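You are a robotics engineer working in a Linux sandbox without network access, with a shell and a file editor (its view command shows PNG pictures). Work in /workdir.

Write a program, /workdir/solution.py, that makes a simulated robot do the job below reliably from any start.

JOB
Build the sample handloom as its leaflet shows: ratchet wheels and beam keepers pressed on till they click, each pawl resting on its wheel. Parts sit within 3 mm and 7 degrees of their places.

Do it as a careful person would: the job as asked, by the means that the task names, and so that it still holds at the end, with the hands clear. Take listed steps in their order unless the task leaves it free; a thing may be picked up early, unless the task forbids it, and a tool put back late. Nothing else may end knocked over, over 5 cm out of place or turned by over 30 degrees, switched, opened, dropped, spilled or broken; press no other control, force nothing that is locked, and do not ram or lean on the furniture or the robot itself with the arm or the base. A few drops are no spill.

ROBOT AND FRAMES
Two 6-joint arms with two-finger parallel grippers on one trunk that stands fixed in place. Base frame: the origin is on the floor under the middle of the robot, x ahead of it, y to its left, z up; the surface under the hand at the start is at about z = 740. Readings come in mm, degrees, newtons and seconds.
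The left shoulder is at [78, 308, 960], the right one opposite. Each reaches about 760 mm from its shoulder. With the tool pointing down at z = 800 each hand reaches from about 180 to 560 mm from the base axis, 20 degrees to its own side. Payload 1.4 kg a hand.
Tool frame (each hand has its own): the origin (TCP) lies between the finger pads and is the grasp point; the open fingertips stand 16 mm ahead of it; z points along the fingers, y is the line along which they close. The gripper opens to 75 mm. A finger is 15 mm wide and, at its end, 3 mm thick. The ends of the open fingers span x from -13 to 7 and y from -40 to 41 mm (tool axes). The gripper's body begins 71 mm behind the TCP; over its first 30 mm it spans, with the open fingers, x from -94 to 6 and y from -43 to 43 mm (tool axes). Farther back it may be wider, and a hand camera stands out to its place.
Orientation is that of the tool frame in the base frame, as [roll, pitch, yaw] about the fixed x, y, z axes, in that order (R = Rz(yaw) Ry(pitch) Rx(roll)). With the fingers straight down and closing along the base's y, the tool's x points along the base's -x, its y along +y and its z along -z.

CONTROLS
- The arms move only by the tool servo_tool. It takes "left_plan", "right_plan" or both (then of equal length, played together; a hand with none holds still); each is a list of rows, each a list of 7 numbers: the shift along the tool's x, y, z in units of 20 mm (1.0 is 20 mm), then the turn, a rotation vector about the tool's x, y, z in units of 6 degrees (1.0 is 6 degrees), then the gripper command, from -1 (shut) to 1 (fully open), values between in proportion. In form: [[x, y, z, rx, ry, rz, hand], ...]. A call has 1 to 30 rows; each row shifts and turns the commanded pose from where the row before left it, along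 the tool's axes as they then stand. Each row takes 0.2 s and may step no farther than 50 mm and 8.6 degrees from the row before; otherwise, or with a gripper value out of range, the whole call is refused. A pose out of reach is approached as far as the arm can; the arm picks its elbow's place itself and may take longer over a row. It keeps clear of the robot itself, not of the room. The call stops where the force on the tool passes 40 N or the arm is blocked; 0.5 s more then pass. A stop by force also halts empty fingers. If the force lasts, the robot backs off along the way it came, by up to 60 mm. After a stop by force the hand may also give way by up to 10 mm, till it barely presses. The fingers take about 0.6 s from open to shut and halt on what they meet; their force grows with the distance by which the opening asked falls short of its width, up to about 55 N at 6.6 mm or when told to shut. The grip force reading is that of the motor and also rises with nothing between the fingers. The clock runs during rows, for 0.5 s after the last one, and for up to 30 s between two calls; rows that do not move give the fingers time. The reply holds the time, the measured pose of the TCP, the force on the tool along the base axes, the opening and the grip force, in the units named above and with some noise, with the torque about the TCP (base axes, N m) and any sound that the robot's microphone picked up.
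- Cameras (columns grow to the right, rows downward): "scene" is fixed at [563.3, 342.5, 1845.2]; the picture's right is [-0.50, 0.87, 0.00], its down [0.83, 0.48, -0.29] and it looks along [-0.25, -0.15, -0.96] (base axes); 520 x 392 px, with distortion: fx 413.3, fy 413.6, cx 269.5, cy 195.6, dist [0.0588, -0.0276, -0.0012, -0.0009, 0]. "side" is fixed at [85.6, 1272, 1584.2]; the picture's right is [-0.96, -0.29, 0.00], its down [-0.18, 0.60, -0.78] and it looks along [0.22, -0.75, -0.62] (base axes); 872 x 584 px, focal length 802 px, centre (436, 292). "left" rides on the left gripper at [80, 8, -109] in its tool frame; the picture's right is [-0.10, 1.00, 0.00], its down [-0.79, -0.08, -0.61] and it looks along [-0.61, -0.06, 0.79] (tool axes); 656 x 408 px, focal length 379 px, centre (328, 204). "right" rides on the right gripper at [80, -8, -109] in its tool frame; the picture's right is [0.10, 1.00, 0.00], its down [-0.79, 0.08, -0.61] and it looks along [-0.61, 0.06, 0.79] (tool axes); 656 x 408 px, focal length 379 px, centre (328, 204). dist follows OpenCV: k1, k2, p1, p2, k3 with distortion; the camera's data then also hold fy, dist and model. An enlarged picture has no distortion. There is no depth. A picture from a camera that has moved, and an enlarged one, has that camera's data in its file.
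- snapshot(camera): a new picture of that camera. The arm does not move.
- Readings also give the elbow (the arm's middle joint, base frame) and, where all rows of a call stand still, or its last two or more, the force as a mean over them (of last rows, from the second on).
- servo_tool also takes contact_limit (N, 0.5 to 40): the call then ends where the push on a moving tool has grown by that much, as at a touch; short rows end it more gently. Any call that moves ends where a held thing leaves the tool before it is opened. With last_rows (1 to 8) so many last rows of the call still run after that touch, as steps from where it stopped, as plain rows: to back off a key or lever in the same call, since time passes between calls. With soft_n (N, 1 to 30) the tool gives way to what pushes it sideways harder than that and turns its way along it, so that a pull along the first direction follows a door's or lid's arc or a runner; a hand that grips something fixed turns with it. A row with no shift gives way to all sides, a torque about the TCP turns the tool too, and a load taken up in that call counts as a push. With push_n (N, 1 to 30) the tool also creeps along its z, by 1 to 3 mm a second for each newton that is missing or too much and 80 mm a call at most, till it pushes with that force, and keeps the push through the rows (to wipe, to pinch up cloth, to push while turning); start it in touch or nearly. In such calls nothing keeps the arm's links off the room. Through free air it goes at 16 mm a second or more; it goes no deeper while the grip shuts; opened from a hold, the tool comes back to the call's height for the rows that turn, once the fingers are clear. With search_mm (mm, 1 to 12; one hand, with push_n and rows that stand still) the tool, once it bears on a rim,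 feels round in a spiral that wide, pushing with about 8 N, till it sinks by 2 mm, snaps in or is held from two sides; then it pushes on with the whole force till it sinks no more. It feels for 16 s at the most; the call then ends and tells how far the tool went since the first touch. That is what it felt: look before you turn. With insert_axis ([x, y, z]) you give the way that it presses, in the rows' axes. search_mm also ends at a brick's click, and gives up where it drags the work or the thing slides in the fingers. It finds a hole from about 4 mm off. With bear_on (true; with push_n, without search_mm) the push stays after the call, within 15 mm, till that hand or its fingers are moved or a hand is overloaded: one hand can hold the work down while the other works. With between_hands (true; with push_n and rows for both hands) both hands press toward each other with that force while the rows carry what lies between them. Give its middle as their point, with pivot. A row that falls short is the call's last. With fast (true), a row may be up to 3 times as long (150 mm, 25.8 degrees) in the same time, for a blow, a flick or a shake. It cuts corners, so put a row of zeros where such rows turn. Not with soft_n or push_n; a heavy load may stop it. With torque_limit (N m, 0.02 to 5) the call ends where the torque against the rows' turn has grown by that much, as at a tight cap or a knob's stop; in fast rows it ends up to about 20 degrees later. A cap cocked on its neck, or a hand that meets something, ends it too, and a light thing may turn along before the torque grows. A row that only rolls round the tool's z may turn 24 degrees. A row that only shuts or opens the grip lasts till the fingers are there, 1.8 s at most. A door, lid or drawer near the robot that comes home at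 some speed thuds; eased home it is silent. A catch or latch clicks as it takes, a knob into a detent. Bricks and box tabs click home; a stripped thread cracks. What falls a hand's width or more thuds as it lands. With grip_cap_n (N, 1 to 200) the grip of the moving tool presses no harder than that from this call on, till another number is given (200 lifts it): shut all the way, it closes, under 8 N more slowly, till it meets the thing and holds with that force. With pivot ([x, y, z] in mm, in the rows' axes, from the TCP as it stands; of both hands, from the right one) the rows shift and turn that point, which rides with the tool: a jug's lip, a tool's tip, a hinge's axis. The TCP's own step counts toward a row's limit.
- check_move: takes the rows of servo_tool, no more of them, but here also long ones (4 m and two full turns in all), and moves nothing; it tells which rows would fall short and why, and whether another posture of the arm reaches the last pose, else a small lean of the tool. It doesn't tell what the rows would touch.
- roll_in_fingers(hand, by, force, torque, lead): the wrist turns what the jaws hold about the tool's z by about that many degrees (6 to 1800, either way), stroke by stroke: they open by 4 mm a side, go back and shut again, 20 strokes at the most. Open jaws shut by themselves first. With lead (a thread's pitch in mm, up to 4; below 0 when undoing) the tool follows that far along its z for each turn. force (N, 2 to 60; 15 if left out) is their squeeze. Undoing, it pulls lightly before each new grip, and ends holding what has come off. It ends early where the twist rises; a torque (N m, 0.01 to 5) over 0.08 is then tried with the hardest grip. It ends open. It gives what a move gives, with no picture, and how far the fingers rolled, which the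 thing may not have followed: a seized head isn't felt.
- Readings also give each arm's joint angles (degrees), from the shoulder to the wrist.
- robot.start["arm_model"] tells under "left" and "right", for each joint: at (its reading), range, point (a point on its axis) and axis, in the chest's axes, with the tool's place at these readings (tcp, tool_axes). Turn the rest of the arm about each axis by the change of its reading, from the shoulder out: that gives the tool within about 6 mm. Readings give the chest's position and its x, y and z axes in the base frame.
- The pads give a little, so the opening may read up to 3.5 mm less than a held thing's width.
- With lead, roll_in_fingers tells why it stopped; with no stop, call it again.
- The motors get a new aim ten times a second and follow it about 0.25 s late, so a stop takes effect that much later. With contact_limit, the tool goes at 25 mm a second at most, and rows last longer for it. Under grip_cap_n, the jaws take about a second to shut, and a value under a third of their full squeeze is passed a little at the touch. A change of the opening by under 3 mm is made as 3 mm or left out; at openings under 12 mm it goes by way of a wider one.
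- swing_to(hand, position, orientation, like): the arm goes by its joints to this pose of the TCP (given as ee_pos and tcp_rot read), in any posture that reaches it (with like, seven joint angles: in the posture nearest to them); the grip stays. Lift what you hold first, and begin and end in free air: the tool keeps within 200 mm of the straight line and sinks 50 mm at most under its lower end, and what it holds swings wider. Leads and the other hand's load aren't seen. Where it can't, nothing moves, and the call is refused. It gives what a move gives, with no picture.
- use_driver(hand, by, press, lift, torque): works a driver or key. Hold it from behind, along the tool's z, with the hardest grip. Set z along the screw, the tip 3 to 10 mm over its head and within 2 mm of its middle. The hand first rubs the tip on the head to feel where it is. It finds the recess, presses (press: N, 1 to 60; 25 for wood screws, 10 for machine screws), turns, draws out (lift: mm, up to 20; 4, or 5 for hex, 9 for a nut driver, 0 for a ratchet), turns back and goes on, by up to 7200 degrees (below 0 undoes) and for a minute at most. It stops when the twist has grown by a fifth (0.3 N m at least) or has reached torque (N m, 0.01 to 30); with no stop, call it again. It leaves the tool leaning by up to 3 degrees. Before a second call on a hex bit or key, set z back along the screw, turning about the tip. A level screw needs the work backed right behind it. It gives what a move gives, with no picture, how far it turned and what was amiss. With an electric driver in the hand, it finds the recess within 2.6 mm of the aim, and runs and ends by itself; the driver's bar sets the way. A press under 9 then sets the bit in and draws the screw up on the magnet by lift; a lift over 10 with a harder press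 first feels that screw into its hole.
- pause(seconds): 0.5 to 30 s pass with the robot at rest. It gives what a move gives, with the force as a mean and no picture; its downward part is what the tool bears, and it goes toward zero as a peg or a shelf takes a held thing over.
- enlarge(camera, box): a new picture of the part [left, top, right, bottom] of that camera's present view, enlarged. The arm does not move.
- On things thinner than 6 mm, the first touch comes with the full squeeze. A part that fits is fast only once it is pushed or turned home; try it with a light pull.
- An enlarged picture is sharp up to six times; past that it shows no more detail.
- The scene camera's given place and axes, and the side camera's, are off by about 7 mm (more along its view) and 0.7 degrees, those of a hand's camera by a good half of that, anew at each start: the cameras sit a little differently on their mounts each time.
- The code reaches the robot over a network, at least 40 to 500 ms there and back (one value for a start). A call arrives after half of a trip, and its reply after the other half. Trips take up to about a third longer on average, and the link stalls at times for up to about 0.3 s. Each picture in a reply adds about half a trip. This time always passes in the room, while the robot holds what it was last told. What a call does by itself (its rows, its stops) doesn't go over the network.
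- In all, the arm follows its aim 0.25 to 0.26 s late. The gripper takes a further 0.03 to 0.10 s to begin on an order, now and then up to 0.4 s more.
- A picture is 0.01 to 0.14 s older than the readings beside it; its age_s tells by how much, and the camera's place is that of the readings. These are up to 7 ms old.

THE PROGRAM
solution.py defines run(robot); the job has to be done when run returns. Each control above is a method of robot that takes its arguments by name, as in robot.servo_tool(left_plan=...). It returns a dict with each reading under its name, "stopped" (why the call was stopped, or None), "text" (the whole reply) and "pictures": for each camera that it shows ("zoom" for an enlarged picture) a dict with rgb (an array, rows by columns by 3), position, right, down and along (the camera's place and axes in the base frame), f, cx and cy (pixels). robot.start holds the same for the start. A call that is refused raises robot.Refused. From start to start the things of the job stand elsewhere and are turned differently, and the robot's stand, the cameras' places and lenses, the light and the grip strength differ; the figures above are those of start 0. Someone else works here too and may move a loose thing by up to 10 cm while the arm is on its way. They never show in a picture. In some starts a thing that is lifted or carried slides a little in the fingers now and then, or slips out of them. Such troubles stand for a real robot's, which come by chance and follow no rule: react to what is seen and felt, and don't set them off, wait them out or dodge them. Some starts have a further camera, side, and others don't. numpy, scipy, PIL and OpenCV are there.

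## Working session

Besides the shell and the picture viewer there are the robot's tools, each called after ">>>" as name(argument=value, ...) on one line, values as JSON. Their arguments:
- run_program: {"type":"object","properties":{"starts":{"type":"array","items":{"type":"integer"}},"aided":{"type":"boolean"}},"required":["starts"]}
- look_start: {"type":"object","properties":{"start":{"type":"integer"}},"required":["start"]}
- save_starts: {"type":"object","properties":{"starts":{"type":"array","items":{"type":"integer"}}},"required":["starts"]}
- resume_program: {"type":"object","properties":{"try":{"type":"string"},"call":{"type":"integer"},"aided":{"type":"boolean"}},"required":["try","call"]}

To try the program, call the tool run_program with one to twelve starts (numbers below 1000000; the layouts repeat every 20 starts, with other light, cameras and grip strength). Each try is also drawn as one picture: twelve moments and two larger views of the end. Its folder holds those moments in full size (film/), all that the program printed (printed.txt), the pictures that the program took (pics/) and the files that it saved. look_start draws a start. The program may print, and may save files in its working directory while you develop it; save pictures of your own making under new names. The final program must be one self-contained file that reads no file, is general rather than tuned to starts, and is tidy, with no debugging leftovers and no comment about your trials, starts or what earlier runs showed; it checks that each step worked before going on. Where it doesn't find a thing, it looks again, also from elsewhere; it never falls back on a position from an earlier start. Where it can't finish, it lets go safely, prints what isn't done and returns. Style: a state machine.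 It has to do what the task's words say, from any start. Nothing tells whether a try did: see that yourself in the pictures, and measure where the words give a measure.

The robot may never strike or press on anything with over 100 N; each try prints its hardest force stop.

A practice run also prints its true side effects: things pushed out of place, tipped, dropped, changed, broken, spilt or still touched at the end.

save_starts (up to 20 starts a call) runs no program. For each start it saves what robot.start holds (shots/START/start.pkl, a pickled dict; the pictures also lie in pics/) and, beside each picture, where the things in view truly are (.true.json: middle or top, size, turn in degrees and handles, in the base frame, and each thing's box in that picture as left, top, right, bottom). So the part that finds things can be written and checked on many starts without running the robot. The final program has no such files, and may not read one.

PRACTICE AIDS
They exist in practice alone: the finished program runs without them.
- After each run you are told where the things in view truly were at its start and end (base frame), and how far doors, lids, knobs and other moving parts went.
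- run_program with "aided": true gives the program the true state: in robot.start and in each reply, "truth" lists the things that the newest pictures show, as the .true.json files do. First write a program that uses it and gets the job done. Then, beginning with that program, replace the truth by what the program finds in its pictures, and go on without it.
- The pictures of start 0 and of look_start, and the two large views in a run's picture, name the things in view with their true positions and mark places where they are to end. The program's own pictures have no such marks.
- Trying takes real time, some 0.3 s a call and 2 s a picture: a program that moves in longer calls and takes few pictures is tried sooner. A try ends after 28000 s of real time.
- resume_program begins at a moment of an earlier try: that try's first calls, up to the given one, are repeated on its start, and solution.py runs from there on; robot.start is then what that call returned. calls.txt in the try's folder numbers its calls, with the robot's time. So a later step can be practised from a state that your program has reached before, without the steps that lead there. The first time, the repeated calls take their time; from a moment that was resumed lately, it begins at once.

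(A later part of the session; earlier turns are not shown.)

```bash
cd /workdir && sed -n 610,700p runs/054_start156/log.txt | grep -v "      [LB]" | cut -c1-170; echo; sed -n 950,1010p runs/054_start154/log.txt | grep -v "      [LB]" | cut -c1-150
```

```text
633    fit 101  sc 221 cam [-0.2  0.9 -0.8] 0.2 | fittings tray 0.96/165 [ 0.1 -0.1  0. ] 0.0 | base 1.00/127 [0.6 0.2 0. ] 0.2 | plain side 0.86/95  | post 1.00/7  | rai
633 == spot wheel clock 908 real 979
636    fit 102  sc 18 cam [-0.1 -0.1  0.1] 0.0 | wheel 0.92/52 [ 0.1  0.2 -0.3] 1.0 0.1s
639    fit 103  sc 32 cam [ 0.4  0.3 -0.3] 0.0 | wheel 0.99/84 [-0.8 -0.7  0.5] 0.6 0.1s
639 == grasp wheel clock 918 real 984
647 == weigh wheel clock 928 real 989
648    fit 104  sc 19 cam [-0.3 -0.2  0.2] 0.0 | wheel 0.98/53 [-0.3 -0.3  1.6] 0.9 0.2s
648 == plan wheel clock 928 real 990
648    PLAN wheel 1.8 [('left', 'place')]
648 == carry wheel clock 928 real 990
651    fit 105  sc 251 cam [0.7 0.6 0.4] 0.3 | base 0.92/142 [-0.1 -0.5  0. ] 0.1 | frame tray 0.94/157 [-0.2  0.6  0. ] 0.1 | pinned side 0.95/157  | rail 0.99/159  | cl
653 == insert wheel clock 946 real 1002
659    fit 106  sc 596 cam [-0.1  1.2 -1. ] 0.3 | base 0.99/200 [-0.3  0.1  0. ] 0.1 | frame tray 0.93/365 [-0.4 -0.6  0. ] 0.0 | plain side 0.99/89  | pinned side 0.93/3
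659     measure shift [ 0.2  1.5 -0. ] at [ 0.9  1.8 28.5] tilt [-11.8   0.1   0.8] F [-0.2 -1.2 -0.2] 
660     hover [-1 -1] at [-0.6  3.5 26.8] tilt [-12.1  -0.   -0.4] F [-9.9 -1.4 -0.6] 
676    fit 107  sc 550 cam [ 0.1 -5.2  0.8] 0.9 | base 0.64/118 [ 0.6 -2.1  0. ] 0.6 | frame tray 0.80/328 [0.1 0.2 0. ] 0.1 | plain side 0.97/160  | pinned side 0.61/309
679    fit 108  sc 555 cam [-0.2  2.6 -1. ] 0.6 | base 0.64/119 [-0.1  0.7  0. ] 0.1 | frame tray 0.71/388 [-0.2 -0.2  0. ] 0.1 | plain side 0.99/163  | pinned side 0.64/
679    SETBACK the wheel is not in the fingers as it was
679 == recover wheel clock 972 real 1036
685    fit 109  sc 99 cam [0. 0. 0.] 0.0 | fittings tray 0.80/265 [0.1 0.1 0. ] 0.0 | shuttle 0.68/57 [0.1 0.1 0. ] 0.0 | wheel 1.00/5  | keeper 1.00/3  | keeper 1.00/16 
686    fit 110  sc 302 cam [0. 0. 0.] 0.0 | base 0.77/171 [-0.3  2.4  0. ] 0.0 | cloth beam 0.79/117 [-0.3  2.3 -0. ] 0.0 | warp beam 0.81/213  | plain side 0.44/185  | p
687    fit 111  sc 120 cam [0. 0. 0.] 0.0 | frame tray 0.82/267 [-0.  -0.6  0. ] 0.0 | heddle 0.72/165 [ 0.  -0.6  0. ] 0.0 0.4s
687 == weigh wheel clock 983 real 1047
688    fit 112  sc 251 cam [-0.5  1.8  1. ] 0.1 | base 0.91/128 [ 0.7 -2.   0. ] 0.1 | frame tray 0.97/158 [-0.   1.7  0. ] 0.0 | plain side 0.50/2  | pinned side 0.96/15
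688 == plan wheel clock 983 real 1048
688    PLAN wheel 2.3 [('left', 'place')]
688 == carry wheel clock 983 real 1048
691    fit 113  sc 247 cam [-0.5  0.7  0.5] 0.4 | base 0.94/143 [0.2 0.1 0. ] 0.1 | frame tray 0.96/160 [0.2 0.2 0. ] 0.0 | pinned side 0.94/157  | rail 0.99/154  | cloth
692 == insert wheel clock 998 real 1056
698    fit 114  sc 607 cam [ 0.9  1.3 -0.5] 0.3 | base 0.98/195 [-0.3 -0.8  0. ] 0.1 | frame tray 0.92/383 [ 0.  -1.4  0. ] 0.0 | plain side 1.00/90  | pinned side 0.95/3
698     measure shift [0.6 0.5 0. ] at [ 1.3  0.3 31.5] tilt [-11.8  -0.1  -0. ] F [10.6  0.3  1.8] 
700     hover [-1 -1] at [-0.3  2.9 28.2] tilt [-12.1   0.1   0.2] F [-1.5 -1.2 -0.6] 
710    fit 115  sc 583 cam [-0.5  0.8 -0.1] 0.5 | base 0.99/146 [ 0.1 -0.1  0. ] 0.1 | frame tray 0.98/379 [-0.   0.1  0. ] 0.0 | plain side 0.37/161  | pinned side 0.93/
710     measure shift [ 0.9 -2.8 -0. ] at [-1.   0.9 15.2] tilt [-12.4   0.4   2.2] F [ 4.  -1.1  3.7] 
725    fit 116  sc 588 cam [-0.   1.5 -0. ] 0.2 | base 0.91/174 [-0.1  0.3  0. ] 0.1 | frame tray 0.98/328 [ 0.2 -0.1  0. ] 0.1 | plain side 0.97/118  | pinned side 0.92/
725     measure shift [ 1.5  3.1 -0. ] at [ 0.5 -0.   8. ] tilt [ 0.2  0.2 -0.3] F [-0.3 -0.1  7.4] 
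725     ATTEMPT wheel True
726 == release wheel clock 1030 real 1086
728 == press wheel clock 1034 real 1087
731    fit 117  sc 261 cam [0.  0.1 0.1] 0.3 | fittings tray 1.00/9 [-0.  0.  0.] 0.0 | base 0.87/92 [ 0.2 -0.3  0. ] 0.2 | frame tray 0.98/158  | plain side 0.96/56  | p
736       C0 tip [ 2.  -0.4 -2. ] open 62.3 F [-1.8 -1.1  7.4] off 22 3.5 False
738       C0 tip [ 2.5 -0.5 -2.4] open 54.3 F [ 1.7 -1.2  7.6] off 24 4.0 False
740       C0 tip [ 3.1 -0.3 -2.2] open 47.5 F [-2.3 -0.2  7.8] off 24 4.2 False
742       C3 tip [ 3.6  1.2 -2.3] open 42.4 F [-3.3 -2.8 10.3] off 31 4.2 False
744       C5 tip [ 3.3  0.  -2.2] open 19.9 F [ 0.3 -5.8 14.3] off 40 4.9 False
746       C0 tip [ 2.8 -3.3 -1.7] open 19.5 F [-1.1 -2.3  8.7] off 23 2.9 False
751    fit 118  sc 271 cam [ 0.1 -0.1  0.3] 0.3 | fittings tray 0.86/7 [ 0.1 -0.   0. ] 0.0 | base 0.87/101 [0.  0.1 0. ] 0.0 | frame tray 0.99/159  | plain side 0.97/58 
758       C0 tip [-1.9 -1.4 -0.2] open 62.7 F [-3.  -0.5  3.8] off 23 4.0 False
760       C0 tip [ 0.  -3.3 -1.2] open 53.6 F [-0.4 -0.3  6.1] off 25 3.4 False
762       C0 tip [ 0.6 -3.8 -1. ] open 46.7 F [-0.3 -0.9  5.3] off 25 4.1 False
764       C3 tip [ 1.7 -2.6 -1.3] open 41.7 F [ 4.6 -2.1  9.3] off 32 4.0 False
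766       C0 tip [ 2.2 -7.7 -0.8] open 17.7 F [-7.3  0.2  5.8] off 24 3.3 False
768    SETBACK the wheel does not click
768 == recover wheel clock 1096 real 1119
773 == search wheel clock 1102 real 1121
776    fit 119  sc 202 cam [0. 0. 0.] 0.0 | fittings tray 0.88/264 [-0.   0.2  0. ] 0.0 | shuttle 0.64/134 [-0.   0.2  0. ] 0.0 | wheel 0.81/62  | pawl 1.00/60  | pawl 0.
777    fit 120  sc 461 cam [0. 0. 0.] 0.0 | base 0.98/262 [-0.6  0.5  0. ] 0.0 | cloth beam 0.69/146 [-0.6  0.5  0. ] 0.0 | warp beam 0.81/234  | wheel 0.54/39  | plain s
778    fit 121  sc 118 cam [0. 0. 0.] 0.0 | frame tray 0.83/260 [-0.3 -0.8  0. ] 0.0 | heddle 0.69/163 [-0.3 -0.8  0. ] 0.0 0.1s

1065       C15 tip [-1.1 -0.6  3.6] open 0.0 F [-0.4  0.3  1.1] off 46 6.7 False
1066    TEXT ['left hand out of reach, approached as far as the arm can: row 1 (row 1: the arm would meet the other arm; short by 3.0 mm and 0.0 degre
1066       C17 tip [-1.2 -0.6  3.6] open 0.0 F [-0.8  0.1 -0.2] off 52 7.6 False
1067    TEXT ['left hand out of reach, approached as far as the arm can: row 1 (row 1: the arm would meet the other arm; short by 3.0 mm and 0.0 degre
1067       C19 tip [-1.2 -0.6  3.5] open 0.0 F [-0.8  0.8  0.5] off 58 8.5 False
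1068    TEXT ['left hand out of reach, approached as far as the arm can: row 2 (row 2: the arm would meet the other arm; short by 3.0 mm and 0.0 degre
1068       C21 tip [-1.2 -0.6  3.5] open 0.0 F [-0.4  0.6  1.5] off 64 9.4 False
1069    TEXT ['left hand out of reach, approached as far as the arm can: row 2 (row 2: the arm would meet the other arm; short by 4.0 mm and 0.0 degre
1069       C23 tip [-1.1 -0.7  3.5] open 0.0 F [-0.1  1.   0.9] off 70 10.3 False
1070    TEXT ['left hand out of reach, approached as far as the arm can: row 1 (row 1: the arm would meet the other arm; short by 3.0 mm and 0.0 degre
1070       C25 tip [-1.2 -0.7  3.5] open 0.0 F [ 0.   0.3 -0.6] off 76 11.2 False
1071    TEXT ['left hand out of reach, approached as far as the arm can: row 1 (row 1: the arm would meet the other arm; short by 3.0 mm and 0.0 degre
1071       C27 tip [-1.2 -0.7  3.4] open 0.0 F [ 0.5  0.2 -0.3] off 82 12.0 False
1072       C21 tip [ 6.5  0.5 16. ] open 0.0 F [ 9.3 -2.7  1.2] off 78 11.5 False
1073       C15 tip [10.7 -1.1 44.2] open 0.0 F [-0.8  0.8 -0.7] off 75 11.5 False
1074       C9 tip [13.3 -2.4 89.5] open 0.0 F [-2.3  0.7 -2.1] off 74 11.7 False
1075       C3 tip [ 10.5  -3.2 154.9] open 0.0 F [-1.4  0.5 -1.7] off 74 11.6 False
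1076    TEXT ['left hand out of reach, approached as far as the arm can: row 20 (row 20: joint 4 at its end (1 is at the shoulder); short by 6.0 mm an
1076       C0 tip [ 40.7 -19.1 221.1] open 0.0 F [-0.5 -0.4 -1.1] off 64 10.0 False
1077    TEXT ['left hand out of reach, approached as far as the arm can: row 2 (row 2: joint 4 at its end (1 is at the shoulder); short by 6.0 mm and 
1080    fit 154  sc 259 cam [ 1.1  0.3 -0.9] 0.4 | fittings tray 0.93/164 [ 0.2 -0.   0. ] 0.1 | base 0.84/61 [ 0.1 -0.   0. ] 0.0 | pinned side 0.94/
1087       C3 tip [-0.7 -1.3 -0. ] open 0.0 F [-0.1  0.4  1.3] off 7 1.3 False
1088    TEXT ['left hand out of reach, approached as far as the arm can: row 1 (row 1: the arm would meet the other arm; short by 3.0 mm and 0.0 degre
1088       C5 tip [-0.7 -1.3 -0. ] open 0.0 F [-0.3 -0.6  0.4] off 15 2.2 False
1089    TEXT ['left hand out of reach, approached as far as the arm can: row 1 (row 1: the arm would meet the other arm; short by 3.0 mm and 0.0 degre
1089       C7 tip [-0.7 -1.3 -0. ] open 0.0 F [-0.4 -0.7  0.4] off 21 3.0 False
1090    TEXT ['left hand out of reach, approached as far as the arm can: row 1 (row 1: the arm would meet the other arm; short by 3.0 mm and 0.0 degre
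1090       C9 tip [-0.7 -1.3 -0. ] open 0.0 F [-0.2  0.2  1.2] off 27 3.9 False
1091    TEXT ['left hand out of reach, approached as far as the arm can: row 1 (row 1: the arm would meet the other arm; short by 3.0 mm and 0.0 degre
1091       C11 tip [-0.7 -1.2 -0.1] open 0.0 F [ 0.5 -0.1  0.7] off 34 4.8 False
1092    TEXT ['left hand out of reach, approached as far as the arm can: row 2 (row 2: the arm would meet the other arm; short by 3.0 mm and 0.0 degre
1092       C13 tip [-1.8 -0.8 -0.7] open 0.0 F [-1.9  0.3  0. ] off 39 5.5 False
1093    TEXT ['left hand out of reach, approached as far as the arm can: row 1 (row 1: the arm would meet the other arm; short by 4.0 mm and 0.0 degre
1093       C15 tip [-1.8 -0.8 -0.7] open 0.0 F [-2.1  1.   0.1] off 45 6.4 False
1094       C17 tip [-1.7 -0.9 -0.7] open 0.0 F [-1.5 -0.2 -0.2] off 52 7.3 False
1095    TEXT ['left hand out of reach, approached as far as the arm can: row 1 (row 1: the arm would meet the other arm; short by 3.0 mm and 0.0 degre
1095       C19 tip [-1.7 -0.9 -0.7] open 0.0 F [-1.5  1.  -0.5] off 58 8.2 False
1096    TEXT ['left hand out of reach, approached as far as the arm can: row 1 (row 1: the arm would meet the other arm; short by 3.0 mm and 0.0 degre
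1096       C21 tip [-1.7 -0.9 -0.7] open 0.0 F [-1.8  0.7  0. ] off 64 9.1 False
1097    TEXT ['left hand out of reach, approached as far as the arm can: row 1 (row 1: the arm would meet the other arm; short by 3.0 mm and 0.0 degre
1097       C23 tip [-1.7 -0.9 -0.7] open 0.0 F [-2.   0.2 -0.1] off 70 9.9 False
1098    TEXT ['left hand out of reach, approached as far as the arm can: row 1 (row 1: the arm would meet the other arm; short by 3.0 mm and 0.0 degre
1098       C25 tip [-1.7 -0.9 -0.7] open 0.0 F [-1.7  0.6  0.8] off 76 10.8 False
1099    TEXT ['left hand out of reach, approached as far as the arm can: row 2 (row 2: the arm would meet the other arm; short by 4.0 mm and 0.0 degre
1099       C27 tip [-1.7 -0.9 -0.7] open 0.0 F [-0.9  1.6  0.1] off 82 11.7 False
1100       C21 tip [ 5.6  1.1 11.2] open 0.0 F [ 4.3 -2.3 -1.1] off 77 11.0 False
1101       C15 tip [11.   2.4 38.6] open 0.0 F [ 0.6 -0.5 -1.2] off 75 10.8 False
1102       C9 tip [13.7 -1.  83.8] open 0.0 F [-0.7  1.1 -1.8] off 74 10.9 False
1103       C3 tip [ 11.6   0.4 148. ] open 0.0 F [ 7.7 -3.   3.2] off 73 11.0 False
1104    TEXT ['left hand out of reach, approached as far as the arm can: row 18 (row 18: joint 4 at its end (1 is at the shoulder); short by 6.0 mm an
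1104       C0 tip [ 33.7 -13.  211.8] open 0.0 F [-1.3 -0.  -0.5] off 63 10.0 False
1105    TEXT ['left hand out of reach, approached as far as the arm can: row 2 (row 2: joint 4 at its end (1 is at the shoulder); short by 5.0 mm and 
1105    SETBACK the keeper does not click
1105 == recover keeper clock 1997 real 1778
1109 == search keeper clock 2004 real 1781
1112    fit 155  sc 184 cam [ 0. -0.  0.] 0.0 | fittings tray 0.95/257 [0.3 0.5 0. ] 0.0 | shuttle 0.78/137 [0.3 0.5 0. ] 0.0 | pawl 1.00/58  | pawl 0
1113    fit 156  sc 431 cam [ 0. -0.  0.] 0.0 | base 0.84/248 [0.5 0.9 0. ] 0.1 | cloth beam 0.82/138 [0.5 1.1 0. ] 0.1 | warp beam 0.82/227  | wheel 
1114    fit 157  sc 134 cam [ 0. -0.  0.] 0.0 | frame tray 0.89/259 [0. 0. 0.] 0.0 | heddle 0.88/163 [0. 0. 0.] 0.0 0.1s
1116    GUESSES (array([445.5, 142.9, 755. ]), ['0.51 [416.7 303.2 773.8]'])
1120    fit 158  sc 241 cam [0.3 0.8 0.7] 0.3 | fittings tray 0.87/155 [-0.2 -0.5  0. ] 0.1 | base 0.75/4 [-0.2 -0.4  0. ] 0.1 | pinned side 0.98/164 
1123    fit 159  sc 218 cam [0.5 0.5 1.1] 0.3 | fittings tray 0.89/166 [0.  0.1 0. ] 0.2 | base 0.93/15 [0.2 0.2 0. ] 0.1 | plain side 0.98/53  | pinn
```

```bash
cd /workdir; pkill -f "loct.p[y]"; ls; wc -l src/*; cat dev/mk.py; cat dev/ed.py
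```

```text
dev
pics
runs
shots
solution.py
src
src_old10
src_old11
src_old12
src_old13
src_old14
src_old5
src_old6
src_old7
src_old8
src_old9
start0
v
    11 src/0_head.py
   213 src/a_geom.py
   142 src/b_models.py
   352 src/c_vision.py
   276 src/d_arm.py
   121 src/e_plan.py
   395 src/f_loom.py
   471 src/g_world.py
   774 src/h_build.py
  2755 total
# mk.py [final] [resume=RUN:CALL] [stop=expr] [exp=file]
import sys,glob,re,base64,json,os,cv2
a=dict((x.split('=',1)+[1])[:2] for x in sys.argv[1:])
src='\n\n'.join(open(f).read().strip('\n')+'\n' for f in sorted(glob.glob('/workdir/src/*.py')))
if 'final' not in a:
    b=src[src.index('class Builder'):]
    states=sorted(set(re.findall(r'self\.(\w+)\b(?!\(|\.|\[)',' '.join(re.findall(r'return .*',b))))&set(re.findall(r'def (\w+)\(self\)',b))|{'rise','recover','give_up'}); states=[x for x in states if x not in('held','part','places')]
    head='\nSTATES=%r\nSTOP=%s\nEXPERIMENT=None\nRESUME=None\n'%(states,'lambda s,name:'+a['stop'] if 'stop' in a else None)
    if 'resume' in a:
        run,call=a['resume'].split(':'); d=glob.glob('/workdir/runs/%s*'%run)[0]
        f=sorted(glob.glob(d+'/state%04d_*.pk'%int(call.split('_')[0])),key=os.path.getmtime); f=[x for x in f if '_' not in call or x.endswith(call.split('_',1)[1]+'.pk')][0]
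        start=d.split('start')[-1]; cams={}
        for c in('scene','left','right'):
            g=[x for x in sorted(glob.glob('/workdir/runs/*_start%s/pics/000_%s.json'%(start,c)))][0]
            j=json.load(open(g)); j['rgb']=cv2.imread(g[:-4]+'png').shape; cams[c]=j
        head+='RESUME=%r\nCAMS=%r\n'%(base64.b64encode(open(f,'rb').read()),cams); print('resume',os.path.basename(d),os.path.basename(f))
    src+=head+open('/workdir/dev/debug.py').read()
    if 'exp' in a: src+='\n'+open(a['exp']).read()
compile(src,'s','exec'); open(a.get('out','/workdir/solution.py'),'w').write(src); print(len(src.split('\n')),'lines')
def sub(f,a,b,n=1):
    f='/workdir/'+f; s=open(f).read(); assert s.count(a)>=1,(f,a); open(f,'w').write(s.replace(a,b) if n==0 else s.replace(a,b,n))
def cut(f,a,b,new):
    f='/workdir/'+f; s=open(f).read(); i=s.index(a); j=s.index(b,i) if b else len(s); open(f,'w').write(s[:i]+new+s[j:])
A,B,C,D,E,F,G,H=['src/'+x+'.py' for x in 'a_geom b_models c_vision d_arm e_plan f_loom g_world h_build'.split()]
```

```bash
cd /workdir; cat src/h_build.py
```

```text
# ---------------------------------------------------------------- putting a part in

class Insertion:
    """Leads the part in an arm's hand to its seat. Places are told as U, V and the way left to go.

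    The arm is too soft to hit a narrow guide at once. So the part lands leaning and a little aside, with its low
    edge over the opening, and is swept across under a light press till that edge meets the guide's wall."""

    LIGHT, FIRM, PUSH = 3.5, 8.0, 4.5
    HOVER, ASTRAY, SPRING, ATTEMPTS = 8.0, 8.0, 2.5, 8

    def __init__(self, world, arm, fitting, seat):
        self.world, self.arm, self.fitting, self.seat, self.part = world, arm, fitting, seat, arm.load
        self.nose = fitting.nose * fitting.way @ seat[:3, :3]
        self.guides = [t for t, T in world.built.items() if gaps(self.part.shape, t.shape, (inv(T) @ seat)[None])[0] < 1.5]
        self.signs, self.steep, self.leaning, self.shift = np.ones(2), 1.0, np.zeros(2, bool), np.zeros(3)
        self.leans = []

    @property
    def seated(self):
        return shifted(self.world.base.T @ self.seat, self.shift)

    @property
    def frame(self):
        way = self.fitting.way
        return pose(apply(self.seated, self.nose), self.world.base.T[:3, :3] @ np.column_stack([X, np.cross(X, way), -way]))

    @property
    def spot(self):
        return -self.fitting.aside * self.signs * self.leaning

    def tool(self, across, left):
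        """The tool's pose for the part at a place, with its present lean."""
        u, v = np.radians(self.fitting.slant * self.signs * self.leaning * self.steep)
        return self.frame @ pose((*across, left), rot((-v, u, 0))) @ inv(self.frame) @ self.seated @ inv(self.arm.grip)

    def where(self, tool=None):
        return apply(inv(self.frame) @ (self.arm.tool if tool is None else tool) @ self.arm.grip, self.nose)

    def compliance(self):
        axes = self.frame[:3, :3]
        return axes.T @ self.arm.compliance(apply(self.frame, self.where())) @ axes

    def lead(self, across, left):
        self.arm.slide(self.tool(across, left), step=2.5)

    def bear(self, press, push=(0, 0), across=None):
        """Presses the part along its way and pushes it across, in newtons."""
        at = self.where()
        across = np.clip(at[:2] if across is None else across, -self.ASTRAY - 2, self.ASTRAY + 2)
        self.arm.bear(self.tool(across, max(at[2], -5)), [(apply(self.frame, at), self.frame[:3, :3] @ (*push, -press))])

    def choose_leans(self):
        """Keeps the ways of leaning the part, as signs and steepness, the roomiest first. Tells the arm's postures in them."""
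        fitting, mover, options = self.fitting, self.world.mover(self.arm), []
        home, self.leaning = self.arm.joints(self.tool((0, 0), fitting.short), 15.0), np.ones(2, bool)
        for steep, *signs in itertools.product((1.0, 0.5), *[(-1, 1) if slant > 0 else (-1,) for slant in fitting.slant]):
            self.signs, self.steep = np.array(signs), steep
            qs = self.arm.joints(np.array([self.tool(self.spot * share, fitting.entry + 5) for share in (0, 1)]))
            if np.isfinite(strain(qs)).all():
                options.append(((strain(qs) + cramped(mover.room(qs, 8.0) + 3)).sum() - 7 * steep, signs, steep, qs[1]))
        if not options:
            raise Setback('there is no room to lean the part')
        options = [option for option in sorted(options) if option[0] <= min(options)[0] + 3]
        self.leans = [(np.array(signs), steep) for _, signs, steep, _ in options]
        return [q for *_, q in options + [(home,)] if np.isfinite(q).all()]

    def measure(self, rock=0.0):
        """Looks how the part and its guides stand to each other."""
        world, mouth = self.world, apply(self.frame, (0, 0, self.fitting.entry))
        fit = world.look(self.arm, starts=32, close=self.part, slack=2.5, rock=rock)
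        if fit.support[self.part] < 0.55 and not fit.hides(self.part):
            fit = world.look(self.arm, starts=96, close=self.part, slack=7.0, rock=rock)
        if max(fit.shares(self.part, 30).values(), default=1) < 0.5:
            raise Setback(f'the {self.part.name} is not in the fingers as it was')
        if fit.share([world.base, *world.built]) < 0.45:
            raise Setback('the loom is not where it was')
        shifts = [apply(t.T @ inv(world.base.T @ world.built[t]), mouth) - mouth for t in self.guides]
        self.shift = np.mean(shifts or [np.zeros(3)], 0)

    def hover(self):
        """Brings the part before its guide as the cameras see it."""
        self.leaning, left = np.ones(2, bool), self.fitting.entry + self.HOVER
        self.arm.settle(self.tool(self.spot, left + 3), 2.0)
        self.measure()
        self.arm.settle(self.tool(self.spot, left), 1.5)

    def descend(self, press, free=False):
        """Moves the part on till it stalls under a press, and tells how far it has to go.

        While it is free it is steered. Against a stop, that would drag it sideways, so there it is pressed."""
        fitting, at, aim = self.fitting, self.where(), self.where(self.arm.aimed)
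        start, least, across, left, stalls = at[2], at[2], aim[:2], aim[2], 0
        while at[2] > -3 and stalls < 2:
            self.leaning &= at[2] > fitting.levels - 4
            if free:
                across = self.spot + np.clip(across + 0.6 * (self.spot - at[:2]) - self.spot, -3, 3)
                left -= np.clip(min(abs(left - level) for level in (*fitting.rims, fitting.short)) / 2, 2.5, 12)
                self.lead(across, left)
                at = self.where()
                free = at[2] - left < (3 if at[2] < fitting.entry + 2 else 6)
            else:
                if at[2] < start - 5:
                    press = self.FIRM if at[2] < min(fitting.rims) - 4 else self.LIGHT
                self.bear(press)
                at = self.where()
                across, left, free = at[:2], at[2] - 0.5, at[2] < least - self.SPRING
                stalls = 0 if at[2] < least - 0.8 else stalls + 1
            least = min(least, at[2])
        return at[2]

    def land(self, rim, across):
        """Lifts the part off a rim, and sets it down again at a place."""
        at, aim = self.where(), across
        top = max(at[2], rim) + 4
        self.lead(at[:2], top)
        for left in top - 1.5 * np.arange(4):
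            self.lead(aim, left)
            aim = aim + np.clip(0.6 * (across - self.where()[:2]), -1.2, 1.2)

    def sweep(self, axis, sign, beyond):
        """Pushes the part across till it sinks or stays at least so far beyond its middle, and sets it upright."""
        way, softness, give = np.eye(2)[axis] * sign, self.compliance()[axis, axis], self.fitting.give[axis]
        start, trail = self.where(), [-np.inf] * 2
        for offset in np.arange(1, 16) * max(3.5, 0.5 * softness):
            self.bear(self.LIGHT, offset / softness * way, start[:2])
            at = self.where()
            trail.append(at[:2] @ way)
            stays = trail[-1] > beyond + give and trail[-1] - trail[-3] < 1.0
            hard = offset - (trail[-1] - start[:2] @ way) > self.PUSH * softness
            if at[2] < start[2] - 3.5 or stays or hard or trail[-1] > self.ASTRAY + give - 3:
                break
        self.bear(self.LIGHT + 1.5, 0.8 * way)
        self.leaning[axis] = False
        self.bear(self.LIGHT + 1.5, 0.8 * way)

    def sweeps(self, rim, axes):
        """Sweeps the part to and fro on a rim. After each sweep it yields how far the part has to go."""
        for k, ((sign, beyond), axis) in enumerate(itertools.product(((1, 0.5), (-1, -1), (1, 2.5)), axes)):
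            at, caught = self.where(), (np.arange(2) != axis) & (rim < max(self.fitting.rims))
            self.leaning[list(axes[axes.index(axis):])] = sign > 0 and at[2] > rim - 2.5
            across = np.where(caught, -0.5, 1) * self.spot
            if self.leaning[axis] and (at[axis] * self.signs[axis] > 2 if k else np.abs(at[:2] - across).max() > 3):
                self.land(rim, across)
                self.bear(self.LIGHT)
            self.sweep(axis, sign * self.signs[axis], beyond)
            yield self.descend(self.FIRM)

    def pecks(self, rim, axes):
        """Where a part cannot lean, it is set down again and again: in the middle, and a little to either side."""
        astray = abs(self.where()[axes[0]]) > 1.8
        for step in (0, 1.6, -3.2, 4.8, -6.4, 4.0, -1.6)[0 if astray else 1:]:
            self.shift = self.shift + step * self.frame[:3, axes[0]]
            self.land(rim, self.spot)
            yield self.descend(self.LIGHT, free=True)

    def attempt(self):
        """Lands the part and works it over each rim that stops it. Tells whether it got home."""
        fitting = self.fitting
        remedies = {rim: (self.sweeps if fitting.slant[axes[0]] else self.pecks)(rim, axes) for rim, axes in fitting.rims.items()}
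        self.hover()
        left = self.descend(self.LIGHT, free=True)
        while left > fitting.enough:
            rim = min(remedies, key=lambda level: abs(level - left))
            if left > rim + 9 or np.abs(self.where()[:2]).max() > 2 * self.ASTRAY:
                return False
            left = next(remedies[rim], np.inf)
        return (np.abs(self.where()[:2]) < self.ASTRAY + fitting.give).all()

    def back_off(self):
        self.bear(0)
        self.lead(self.where()[:2], self.fitting.entry + self.HOVER)

    def go_home(self):
        for self.signs, self.steep in itertools.islice(itertools.cycle(self.leans), self.ATTEMPTS):
            if self.attempt():
                return True
            self.back_off()
        return False

    def ease(self):
        """Takes the strain off the arm, so that it does not spring when the fingers open."""
        self.leaning[:] = False
        self.bear(2, across=self.where()[:2] * (self.fitting.give == 0))


class Threading(Insertion):
    """Leads a wheel or a pawl onto its pin, till the inner finger meets the loom.

    Under the lightest push the loom's frame rocks away by ROCK mm or LEAN degrees, so only the cameras tell how far
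    the part is on."""

    ROCK, LEAN, PUSH, SPRING = 7.0, 3.8, 7.5, 4.5

    def bear(self, press, push=(0, 0), across=None):
        """The part is held to its line, since friction would carry the loose beam along with it."""
        super().bear(press, push, self.spot if across is None else across)

    def attempt(self):
        self.hover()
        self.shift = self.shift - self.ROCK * self.frame[:3, 2]
        self.descend(self.LIGHT, free=True)
        self.measure(self.LEAN)
        at = self.where()
        if np.abs(at[:2]).max() > self.ASTRAY or at[2] < -self.ASTRAY:
            return False
        if at[2] > self.fitting.short:
            self.sweep(V, self.signs[V], 0.5)
        self.leaning[:] = False
        for press in (3, 4, 5, 6, 7):
            self.bear(press)
        self.measure(self.LEAN)
        at = self.where()
        return -self.ASTRAY < at[2] < self.fitting.short and np.linalg.norm(at[:2]) < self.ASTRAY

    def ease(self):
        self.bear(0)


class Laying(Insertion):
    """Lays the shuttle or a keeper into its notches. Nothing guides it along V, so it is set right by sight."""

    def bear(self, press, push=(0, 0), across=None):
        super().bear(press, push, ((self.where() if across is None else across)[U], 0))

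    def pecks(self, rim, axes):
        """A part that stalls in its notch may have turned in the fingers, so it is looked at first."""
        self.bear(0)
        self.measure()
        yield self.descend(self.FIRM)
        yield from super().pecks(rim, axes)

    def attempt(self):
        """A part that sticks in its notch stays there, since it would pull the loom's side up with it."""
        if super().attempt():
            return True
        self.bear(0)
        at = self.where()
        self.lead(at[:2], at[2] + 4.5)
        return self.where()[2] < at[2] + 1.8 and at[2] < self.fitting.entry - 7

    def ease(self):
        self.leaning[:] = False
        self.bear(0)
        for _ in range(0 if self.arm.clicked else 3):
            self.arm.settle(self.tool((0, 0), 4), 1.5, tries=1)
            self.measure()
            self.arm.settle(self.tool((0, 0), 3.5), 1.0, tries=2)
            self.lead(self.where(self.arm.aimed)[:2], -1.0)
            if abs(self.where()[V]) < 1.6:
                break


class Press:
    """Presses a keeper home with the tips of the shut fingers. Points and turns are in the base's frame."""

    OPENING, MOST = 0.0, 27

    def __init__(self, world, seat):
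        self.world, self.foothold, options = world, self.aim_at(seat), []
        for self.arm, self.R in itertools.product(world.arms, self.stances()):
            tool = self.tool(self.foothold, self.OPENING)
            qs = self.arm.joints(np.array([shifted(tool, 8 * Z), tool @ pose(-Planner.BACK * Z)]))
            if np.isfinite(strain(qs)).all():
                aims = np.array([self.arm.strained(tool, self.pushes(tool, force)) for force in (0, self.MOST)])
                cost = strain(np.clip([*qs, aims[1]], LOWEST + 1, HIGHEST - 1)).mean() + np.abs(aims[1] - qs[0]).max() / 8
                options.append((cost + 8 * (1 + self.R[2, 2]), self.arm, self.R, qs, aims))
        options = [(cost + cramped(min(*Mover(arm, world.things, self.OPENING).room(qs, 8.0),
                                       *Mover.guard(arm, aims, self.OPENING) + 8), 2.0), arm, R)
                   for cost, arm, R, qs, aims in sorted(options, key=lambda option: option[0])[:60]]
        cost, self.arm, self.R = min(options, key=lambda option: option[0], default=(np.inf, None, None))
        if not np.isfinite(cost):
            raise Setback('there is no room to press the part home')

    @staticmethod
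    def aim_at(seat):
        return seat[:3, 3] + 13 * Z

    @staticmethod
    def stances():
        return [turn(Y, a) @ turn(X, b) @ turn(Z, yaw) @ DOWN
                for a in range(-40, 41, 20) for b in range(-40, 41, 20) for yaw in range(0, 360, 45)]

    def tip(self, opening):
        """The point of the tool that bears down."""
        return TIP - np.clip(60 * self.R[2] * (1, 1, 0), (-5.5, -2, 0), (5.5, 2, 0))

    def tool(self, point, opening):
        return self.world.base.T @ pose(point - self.R @ self.tip(opening), self.R)

    def pushes(self, tool, force):
        return [(apply(tool, self.tip(self.arm.opening)), -force * Z)]

    def where(self):
        return apply(inv(self.world.base.T) @ self.arm.tool, self.tip(self.arm.opening))

    def anchor(self):
        return np.r_[self.foothold[:2], self.where()[2]]

    def bear(self, force):
        tool = self.tool(self.anchor(), self.arm.opening)
        self.arm.bear(tool, self.pushes(tool, force))

    def land(self):
        arm, world = self.arm, self.world
        if not world.other(arm).watching:
            world.park(world.other(arm))
        arm.jaws(self.OPENING)
        world.reach(arm, self.tool(self.foothold, self.OPENING) @ pose(-30 * Z))
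< truncated lines 310-469 >
... def calibrate(self):
        for arm in self.world.arms:
            self.world.calibrate(arm)
            self.world.park(arm)
        return self.lay_out

    def effort(self, base, whole=True):
        """What it would cost to build the loom with the base at a pose: the whole work, or just putting the parts in."""
        things, total = [Thing(t.name, t.shape, base if t.name == 'base' else t.T) for t in self.world.things], 0.0
        loose = list(things)
        for place in itertools.takewhile(lambda _: whole or total < self.HOPELESS, self.places):
            part = loose.pop([t.name for t in loose].index(place.kind))
            planner = Planner(self.world.arms, things, part, place, base)
            total += min(planner.plan()[0] if whole else np.min(list(planner.last_costs.values())), self.HOPELESS)
            part.T = base @ place.home
        return total

    def lay_out(self):
        """The base is alike both ways round, so the pinned side goes where the hands work best."""
        base = self.world.base
        effort, base.T = min(((self.effort(T), T) for T in base.T @ kind_of('base').alike), key=lambda option: option[0])
        self.world.anchors[base] = base.T
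        if not self.hauls:
            effort += self.effort(shifted(base.T, self.MARGIN), whole=False)
        return self.choose if effort < self.HOPELESS or self.hauls > 2 else self.draw_near

    def draw_near(self):
        """Moves the base to where the hands can work all round it. The trays tell how near the table surely reaches."""
        world, base, options = self.world, self.world.base, []
        trays = [t for t in world.holders if t is not base]
        edge = min(apply(t.T, t.shape.corners)[:, 0].min() for t in trays)
        for nearer, turned in itertools.product(range(25, 151, 25), (-15, 0, 15)):
            goals = [shifted(base.T @ spun(Z, turned), (-nearer, aside, 0)) for aside in (0, 12, -12, 25, -25)]
            rooms = [Obstacles(trays).room([(base.shape, line(base.T, goal, 20.0))], 8.0).min() for goal in goals]
            goal = goals[np.argmax(rooms)]
            overhang = max(edge - apply(goal, base.shape.corners)[:, 0].min(), 0)
            if max(rooms) > 3 and overhang < 110:
                effort = min(self.effort(shifted(T, self.MARGIN), whole=False) for T in goal @ kind_of('base').alike)
                options.append((effort + overhang / 25 + nearer / 80 + abs(turned) / 15, goal))
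        cost, goal = min(options, key=lambda option: option[0], default=(np.inf, None))
        if cost > self.HOPELESS:
            return self.choose
        self.hauls += 1
        haul(world, goal)
        return self.lay_out

    def choose(self):
        place = next((p for p in self.places if not p.done), None)
        if not place:
            return self.inspect
        self.place, self.setbacks, self.misses, self.rested, self.swapped = place, 0, [], None, False
        place.part = next(t for t in self.world.named(place.kind) if t not in self.world.built)
        return self.plan

    def plan(self):
        held = self.held
        if self.setbacks > self.PATIENCE:
            return self.give_up
        for leeway in (3.5,) if held else (1.8, 3.0):
            cost, self.legs = self.planner(leeway).plan(held)
            if cost > Planner.FREEING and self.part.name.split()[-1] in FALLEN:
                cost, self.legs = self.planner(leeway, Salvager).plan(held)
            if self.legs:
                break
        if not self.legs and held:
            return self.put_back
        twins = [t for t in self.world.named(self.part.name) if t not in (self.part, *self.world.built)]
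        if not self.legs and twins and not self.swapped:
            self.place.part, self.swapped = twins[0], True
            return self.plan
        if not self.legs:
            self.misses.append(apply(self.part.T, self.part.shape.middle))
            raise Setback(f'there is no way to bring the {self.part.name} to its place')
        if not held:
            return self.spot
        return {Leg.PLACE: self.carry, Leg.PASS: self.offer, Leg.PUT_DOWN: self.put_down}[self.legs[0].ending]

    def spot(self):
        """Brings the open hand before the part and looks where exactly that is. If it is hidden, the fingers will tell."""
        world, leg, part, offered = self.world, self.legs[0], self.part, self.held
        arm, before = leg.arm, leg.tool @ pose(-Planner.BACK * Z)
        if not offered:
            world.park(world.other(arm))
        arm.jaws(OPEN if world.mover(arm, OPEN).room([arm.joints(part.T @ before)])[0] > 5 else leg.opening)
        world.reach(arm, part.T @ before)
        for _ in range(3):
            middle = apply(part.T, part.shape.middle)
            play = Freedom([part], middle, 2.5, 2) if offered else Freedom([part], middle, (2.5, 2.5, 0.3), (1, 1, 3))
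            fit = world.look(arm, [part], [play], 24)
            self.confirm(fit)
            if not fit.hides(part) and fit.support[part] < (0.45 if offered or self.setbacks else 0.6):
                self.misses.append(middle)
                raise Setback(f'the {part.name} is not where it was')
            if apart(arm.tool, part.T @ before)[0] < 4:
                return self.grasp
            arm.settle(part.T @ before, 2.0)
        raise Setback(f'the hand does not get to the {part.name}')

    def levering(self):
        """A keeper that is wedged in the gap would lift its tray. Tells the turn by which its head levers it out."""
        world, leg, part = self.world, self.legs[0], self.part
        tray, stem = world.named('fittings tray')[0], apply(part.T, (0, 0, -14))
        if part.name != 'keeper' or GAP.depth(apply(inv(tray.T), [stem]))[0] > 0:
            return pose()
        tips = np.array(mirrored(lambda s: twist(np.r_[ORIGIN, 0.5 * s * tray.T[:3, 1]], stem)))
        qs = leg.arm.joints(shifted(tips @ part.T @ leg.tool, 7 * Z))
        rooms = Mover(leg.arm, [t for t in world.things if t is not part], leg.width).room(np.nan_to_num(qs), 8.0)
        costs = strain(qs) + cramped(rooms, 4.0)
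        if not np.isfinite(costs.min()):
            raise Setback('there is no room to lever the keeper out')
        return tips[costs.argmin()]

    def lift(self, arm):
        """A keeper that is jammed takes its tray along. It is then rocked under a light pull till it comes free."""
        start, mover = arm.aimed, Mover(arm, [t for t in self.world.things if t is not self.part], arm.opening)
        for axis in (Y, Y, X, Y) if self.part.name == 'keeper' else ():
            arm.slide(shifted(start, 30 * Z), step=8.0)
            if arm.burden < self.JAMMED:
                break
            for degrees in (0, 8, 16, -8, -16, 0):
                tool = shifted(start, 14 * Z) @ pose(TIP) @ spun(axis, degrees) @ pose(-TIP)
                if np.isfinite(strain(arm.joints(tool))) and mover.room([arm.joints(tool)])[0] > -1:
                    arm.slide(tool, step=4.0)
        arm.slide(shifted(start, Planner.LIFT * Z), step=8.0)

    def grasp(self):
        leg, part, giving = self.legs[0], self.part, self.held
        arm, levering = leg.arm, self.levering()
        if not arm.seize(part.T @ leg.tool, leg.opening, leg.width):
            raise Setback(f'the fingers missed the {part.name}')
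        if not giving:
            self.rested = Thing(part.name, part.shape, part.T, part.holder)
        self.holding, self.place.fast = leg, False
        arm.take(part, inv(leg.tool))
        if giving:
            giving.arm.let_go(giving.opening)
        else:
            arm.slide(levering @ arm.aimed, step=3.0)
            self.lift(arm)
        arm.carry()
        return self.weigh

    def weigh(self):
        """Looks how the part sits in the fingers. If that can't be made out, it is put back."""
        arm = self.holding.arm
        for slack in (2.0, 4.0, 7.0):
            fit = self.world.look(arm, starts=48, slack=slack)
            self.confirm(fit)
            if fit.hides(self.part):
                self.world.travel(arm, arm.raised)
            elif fit.support[self.part] > 0.45:
                return self.plan
            arm.grip = arm.flush
        return self.plan if fit.hides(self.part) else self.put_back

    def put_back(self):
        self.legs = [self.planner(3.5).returning(self.held, self.rested.T)]
        return self.put_down

    def offer(self):
        leg = self.legs.pop(0)
        self.world.reach(leg.arm, leg.end @ leg.tool)
        self.world.look(leg.arm)
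        self.setbacks += not self.legs[0].fits
        return self.spot

    def put_down(self):
        world, leg, part = self.world, self.legs[0], self.part
        arm = leg.arm
        world.park(world.other(arm))
        world.reach(arm, shifted(leg.end, Planner.LIFT * Z) @ leg.tool)
        world.look(arm)
        arm.settle(shifted(leg.end, 24 * Z) @ inv(arm.grip))
        arm.set_down(36.0)
        arm.let_go(leg.opening)
        part.holder = world.holder_under(part)
        self.setbacks += 1
        if self.setbacks > self.PATIENCE:
            return self.finish
        return self.search if leg.ending == Leg.PUT_BACK else self.plan

    def carry(self):
        world, arm = self.world, self.legs[0].arm
        fitting, end = self.place.fitting, self.legs[0].end
        manner = {'wheel': Threading, 'pawl': Threading, 'keeper': Laying, 'shuttle': Laying}.get(self.part.name, Insertion)
        insertion = manner(world, arm, fitting, inv(world.base.T) @ end)
        world.park(world.other(arm))
        world.reach(arm, insertion.tool((0, 0), fitting.entry + Planner.STAND_OFF))
        self.confirm(world.look(arm, starts=24))
        sought = [self.part, Thing(self.part.name, self.part.shape, end), *(insertion.guides or [world.base])]
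        world.watch(world.other(arm), apply(insertion.frame, (0, 0, fitting.entry)), sought, (arm.tool @ arm.mount)[:3, 3],
                    avoiding=[t for q in insertion.choose_leans() for t in arm.body(q)])
        self.insertion = insertion
        return self.insert

    def insert(self):
        insertion = self.insertion
        insertion.arm.clicked = False
        if not insertion.go_home():
            self.holding.fits = False
            raise Setback(f'the {self.part.name} does not go in with this grip')
        insertion.ease()
        return self.release

    def release(self):
        leg, seat, self.insertion = self.legs.pop(0), self.insertion.seat, None
        self.world.build_in(self.part, self.place.settling @ seat)
        leg.arm.let_go(leg.opening)
        self.place.fast, self.place.pressed = leg.arm.clicked or not self.place.fitting.clicks, False
        return self.check if self.place.fast else self.press

    def press(self):
        manner = Clamp if self.part.name == 'wheel' else Press
        self.place.pressed = True
        self.place.fast = any(manner(self.world, self.world.built[self.part]).run() for _ in range(2))
        if not self.place.fast:
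            raise Setback(f'the {self.part.name} does not click')
        return self.check

    def sits(self, place, arm):
        """Looks, and if in doubt from elsewhere again, whether a part sits in its place.

        A part that has clicked home may lie hidden under others."""
        world, part = self.world, place.part
        for again in (False, True):
            if again:
                arm = world.show(apply(world.base.T, place.home[:3, 3]), part) or arm
            play = Freedom([part], part.T[:3, 3], 1.5 + 0.015 * (part.shape.high - part.shape.low), 2, part.T[:3, :3])
            fit = world.look(arm, [part], [play], 32, close=part)
            if fit.support[part] > 0.5 and not fit.hides(part) and place.holds(inv(world.base.T) @ part.T):
                return True
        return fit.hides(part) and place.fitting.clicks

    def check(self):
        arm = min(self.world.arms, key=lambda arm: apart(arm.tool, self.part.T)[0])
        if not self.sits(self.place, arm):
            raise Setback(f'the {self.part.name} is not in its place')
        self.place.done = True
        return self.choose

    def inspect(self):
        """Looks whether the parts that sit loosest are still in their places."""
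        self.inspections += 1
        for self.place in self.steps[-2] + self.steps[-1]:
            if not self.sits(self.place, self.world.nearest(self.world.base.T[:3, 3])):
                self.place.done, self.setbacks, self.misses, self.rested = False, 0, [], None
                return self.search if self.inspections < 4 else self.finish
        return self.finish

    def withdraw(self, arm):
        """Takes the strain off an arm, and draws it and its load back from whatever they touch."""
        arm.relax()
        if not arm.load and arm.opening > arm.asked + 3:
            arm.jaws(arm.opening + 8)
        for _ in range(2):
            if self.world.mover(arm).room([arm.q])[0] < 6:
                out = self.insertion.frame[:3, 2] if self.insertion else Z
                with contextlib.suppress(Setback):
                    arm.slide(shifted(arm.aimed, 40 * (out if arm.load else -arm.tool[:3, 2])), step=8.0)

    def recover(self):
        """Frees both hands after a setback, and takes the job up again from what is found."""
        for arm in sorted(self.world.arms, key=lambda arm: bool(arm.load)):
            self.withdraw(arm)
        self.insertion = None
        if not self.place:
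            return self.rise
        if not self.held:
            return self.search
        for holder in self.world.holders:
            self.world.refit(holder)
        return self.weigh

    def search(self):
        """Finds the trays, the base and the part anew."""
        world, part = self.world, self.part
        world.built.pop(part, None)
        if self.rested and apart(part.T, self.rested.T)[0] < Planner.LIFT + 30:
            part.T, part.holder = self.rested.T, self.rested.holder
        for arm in world.arms:
            world.park(arm)
        for holder in world.holders:
            world.refit(holder)
        self.rested = None
        if not Search(world, part, self.misses).run():
            raise Setback(f'the {part.name} is not to be found')
        part.holder, seat = world.holder_under(part), inv(world.base.T) @ part.T
        if not self.place.holds(seat) or self.place.pressed and not self.place.fast:
            return self.plan
        world.build_in(part, min(self.place.home @ kind_of(part.name).alike, key=lambda T: apart(T, seat)[1]))
        return self.press if self.place.fitting.clicks and not self.place.fast else self.check

    def give_up(self):
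        for arm in self.world.arms:
            self.withdraw(arm)
        return self.put_back if self.held else self.finish

    def finish(self):
        for arm in self.world.arms:
            self.world.park(arm)
        return None


def run(robot):
    builder = Builder(robot)
    builder.run(builder.rise)
```

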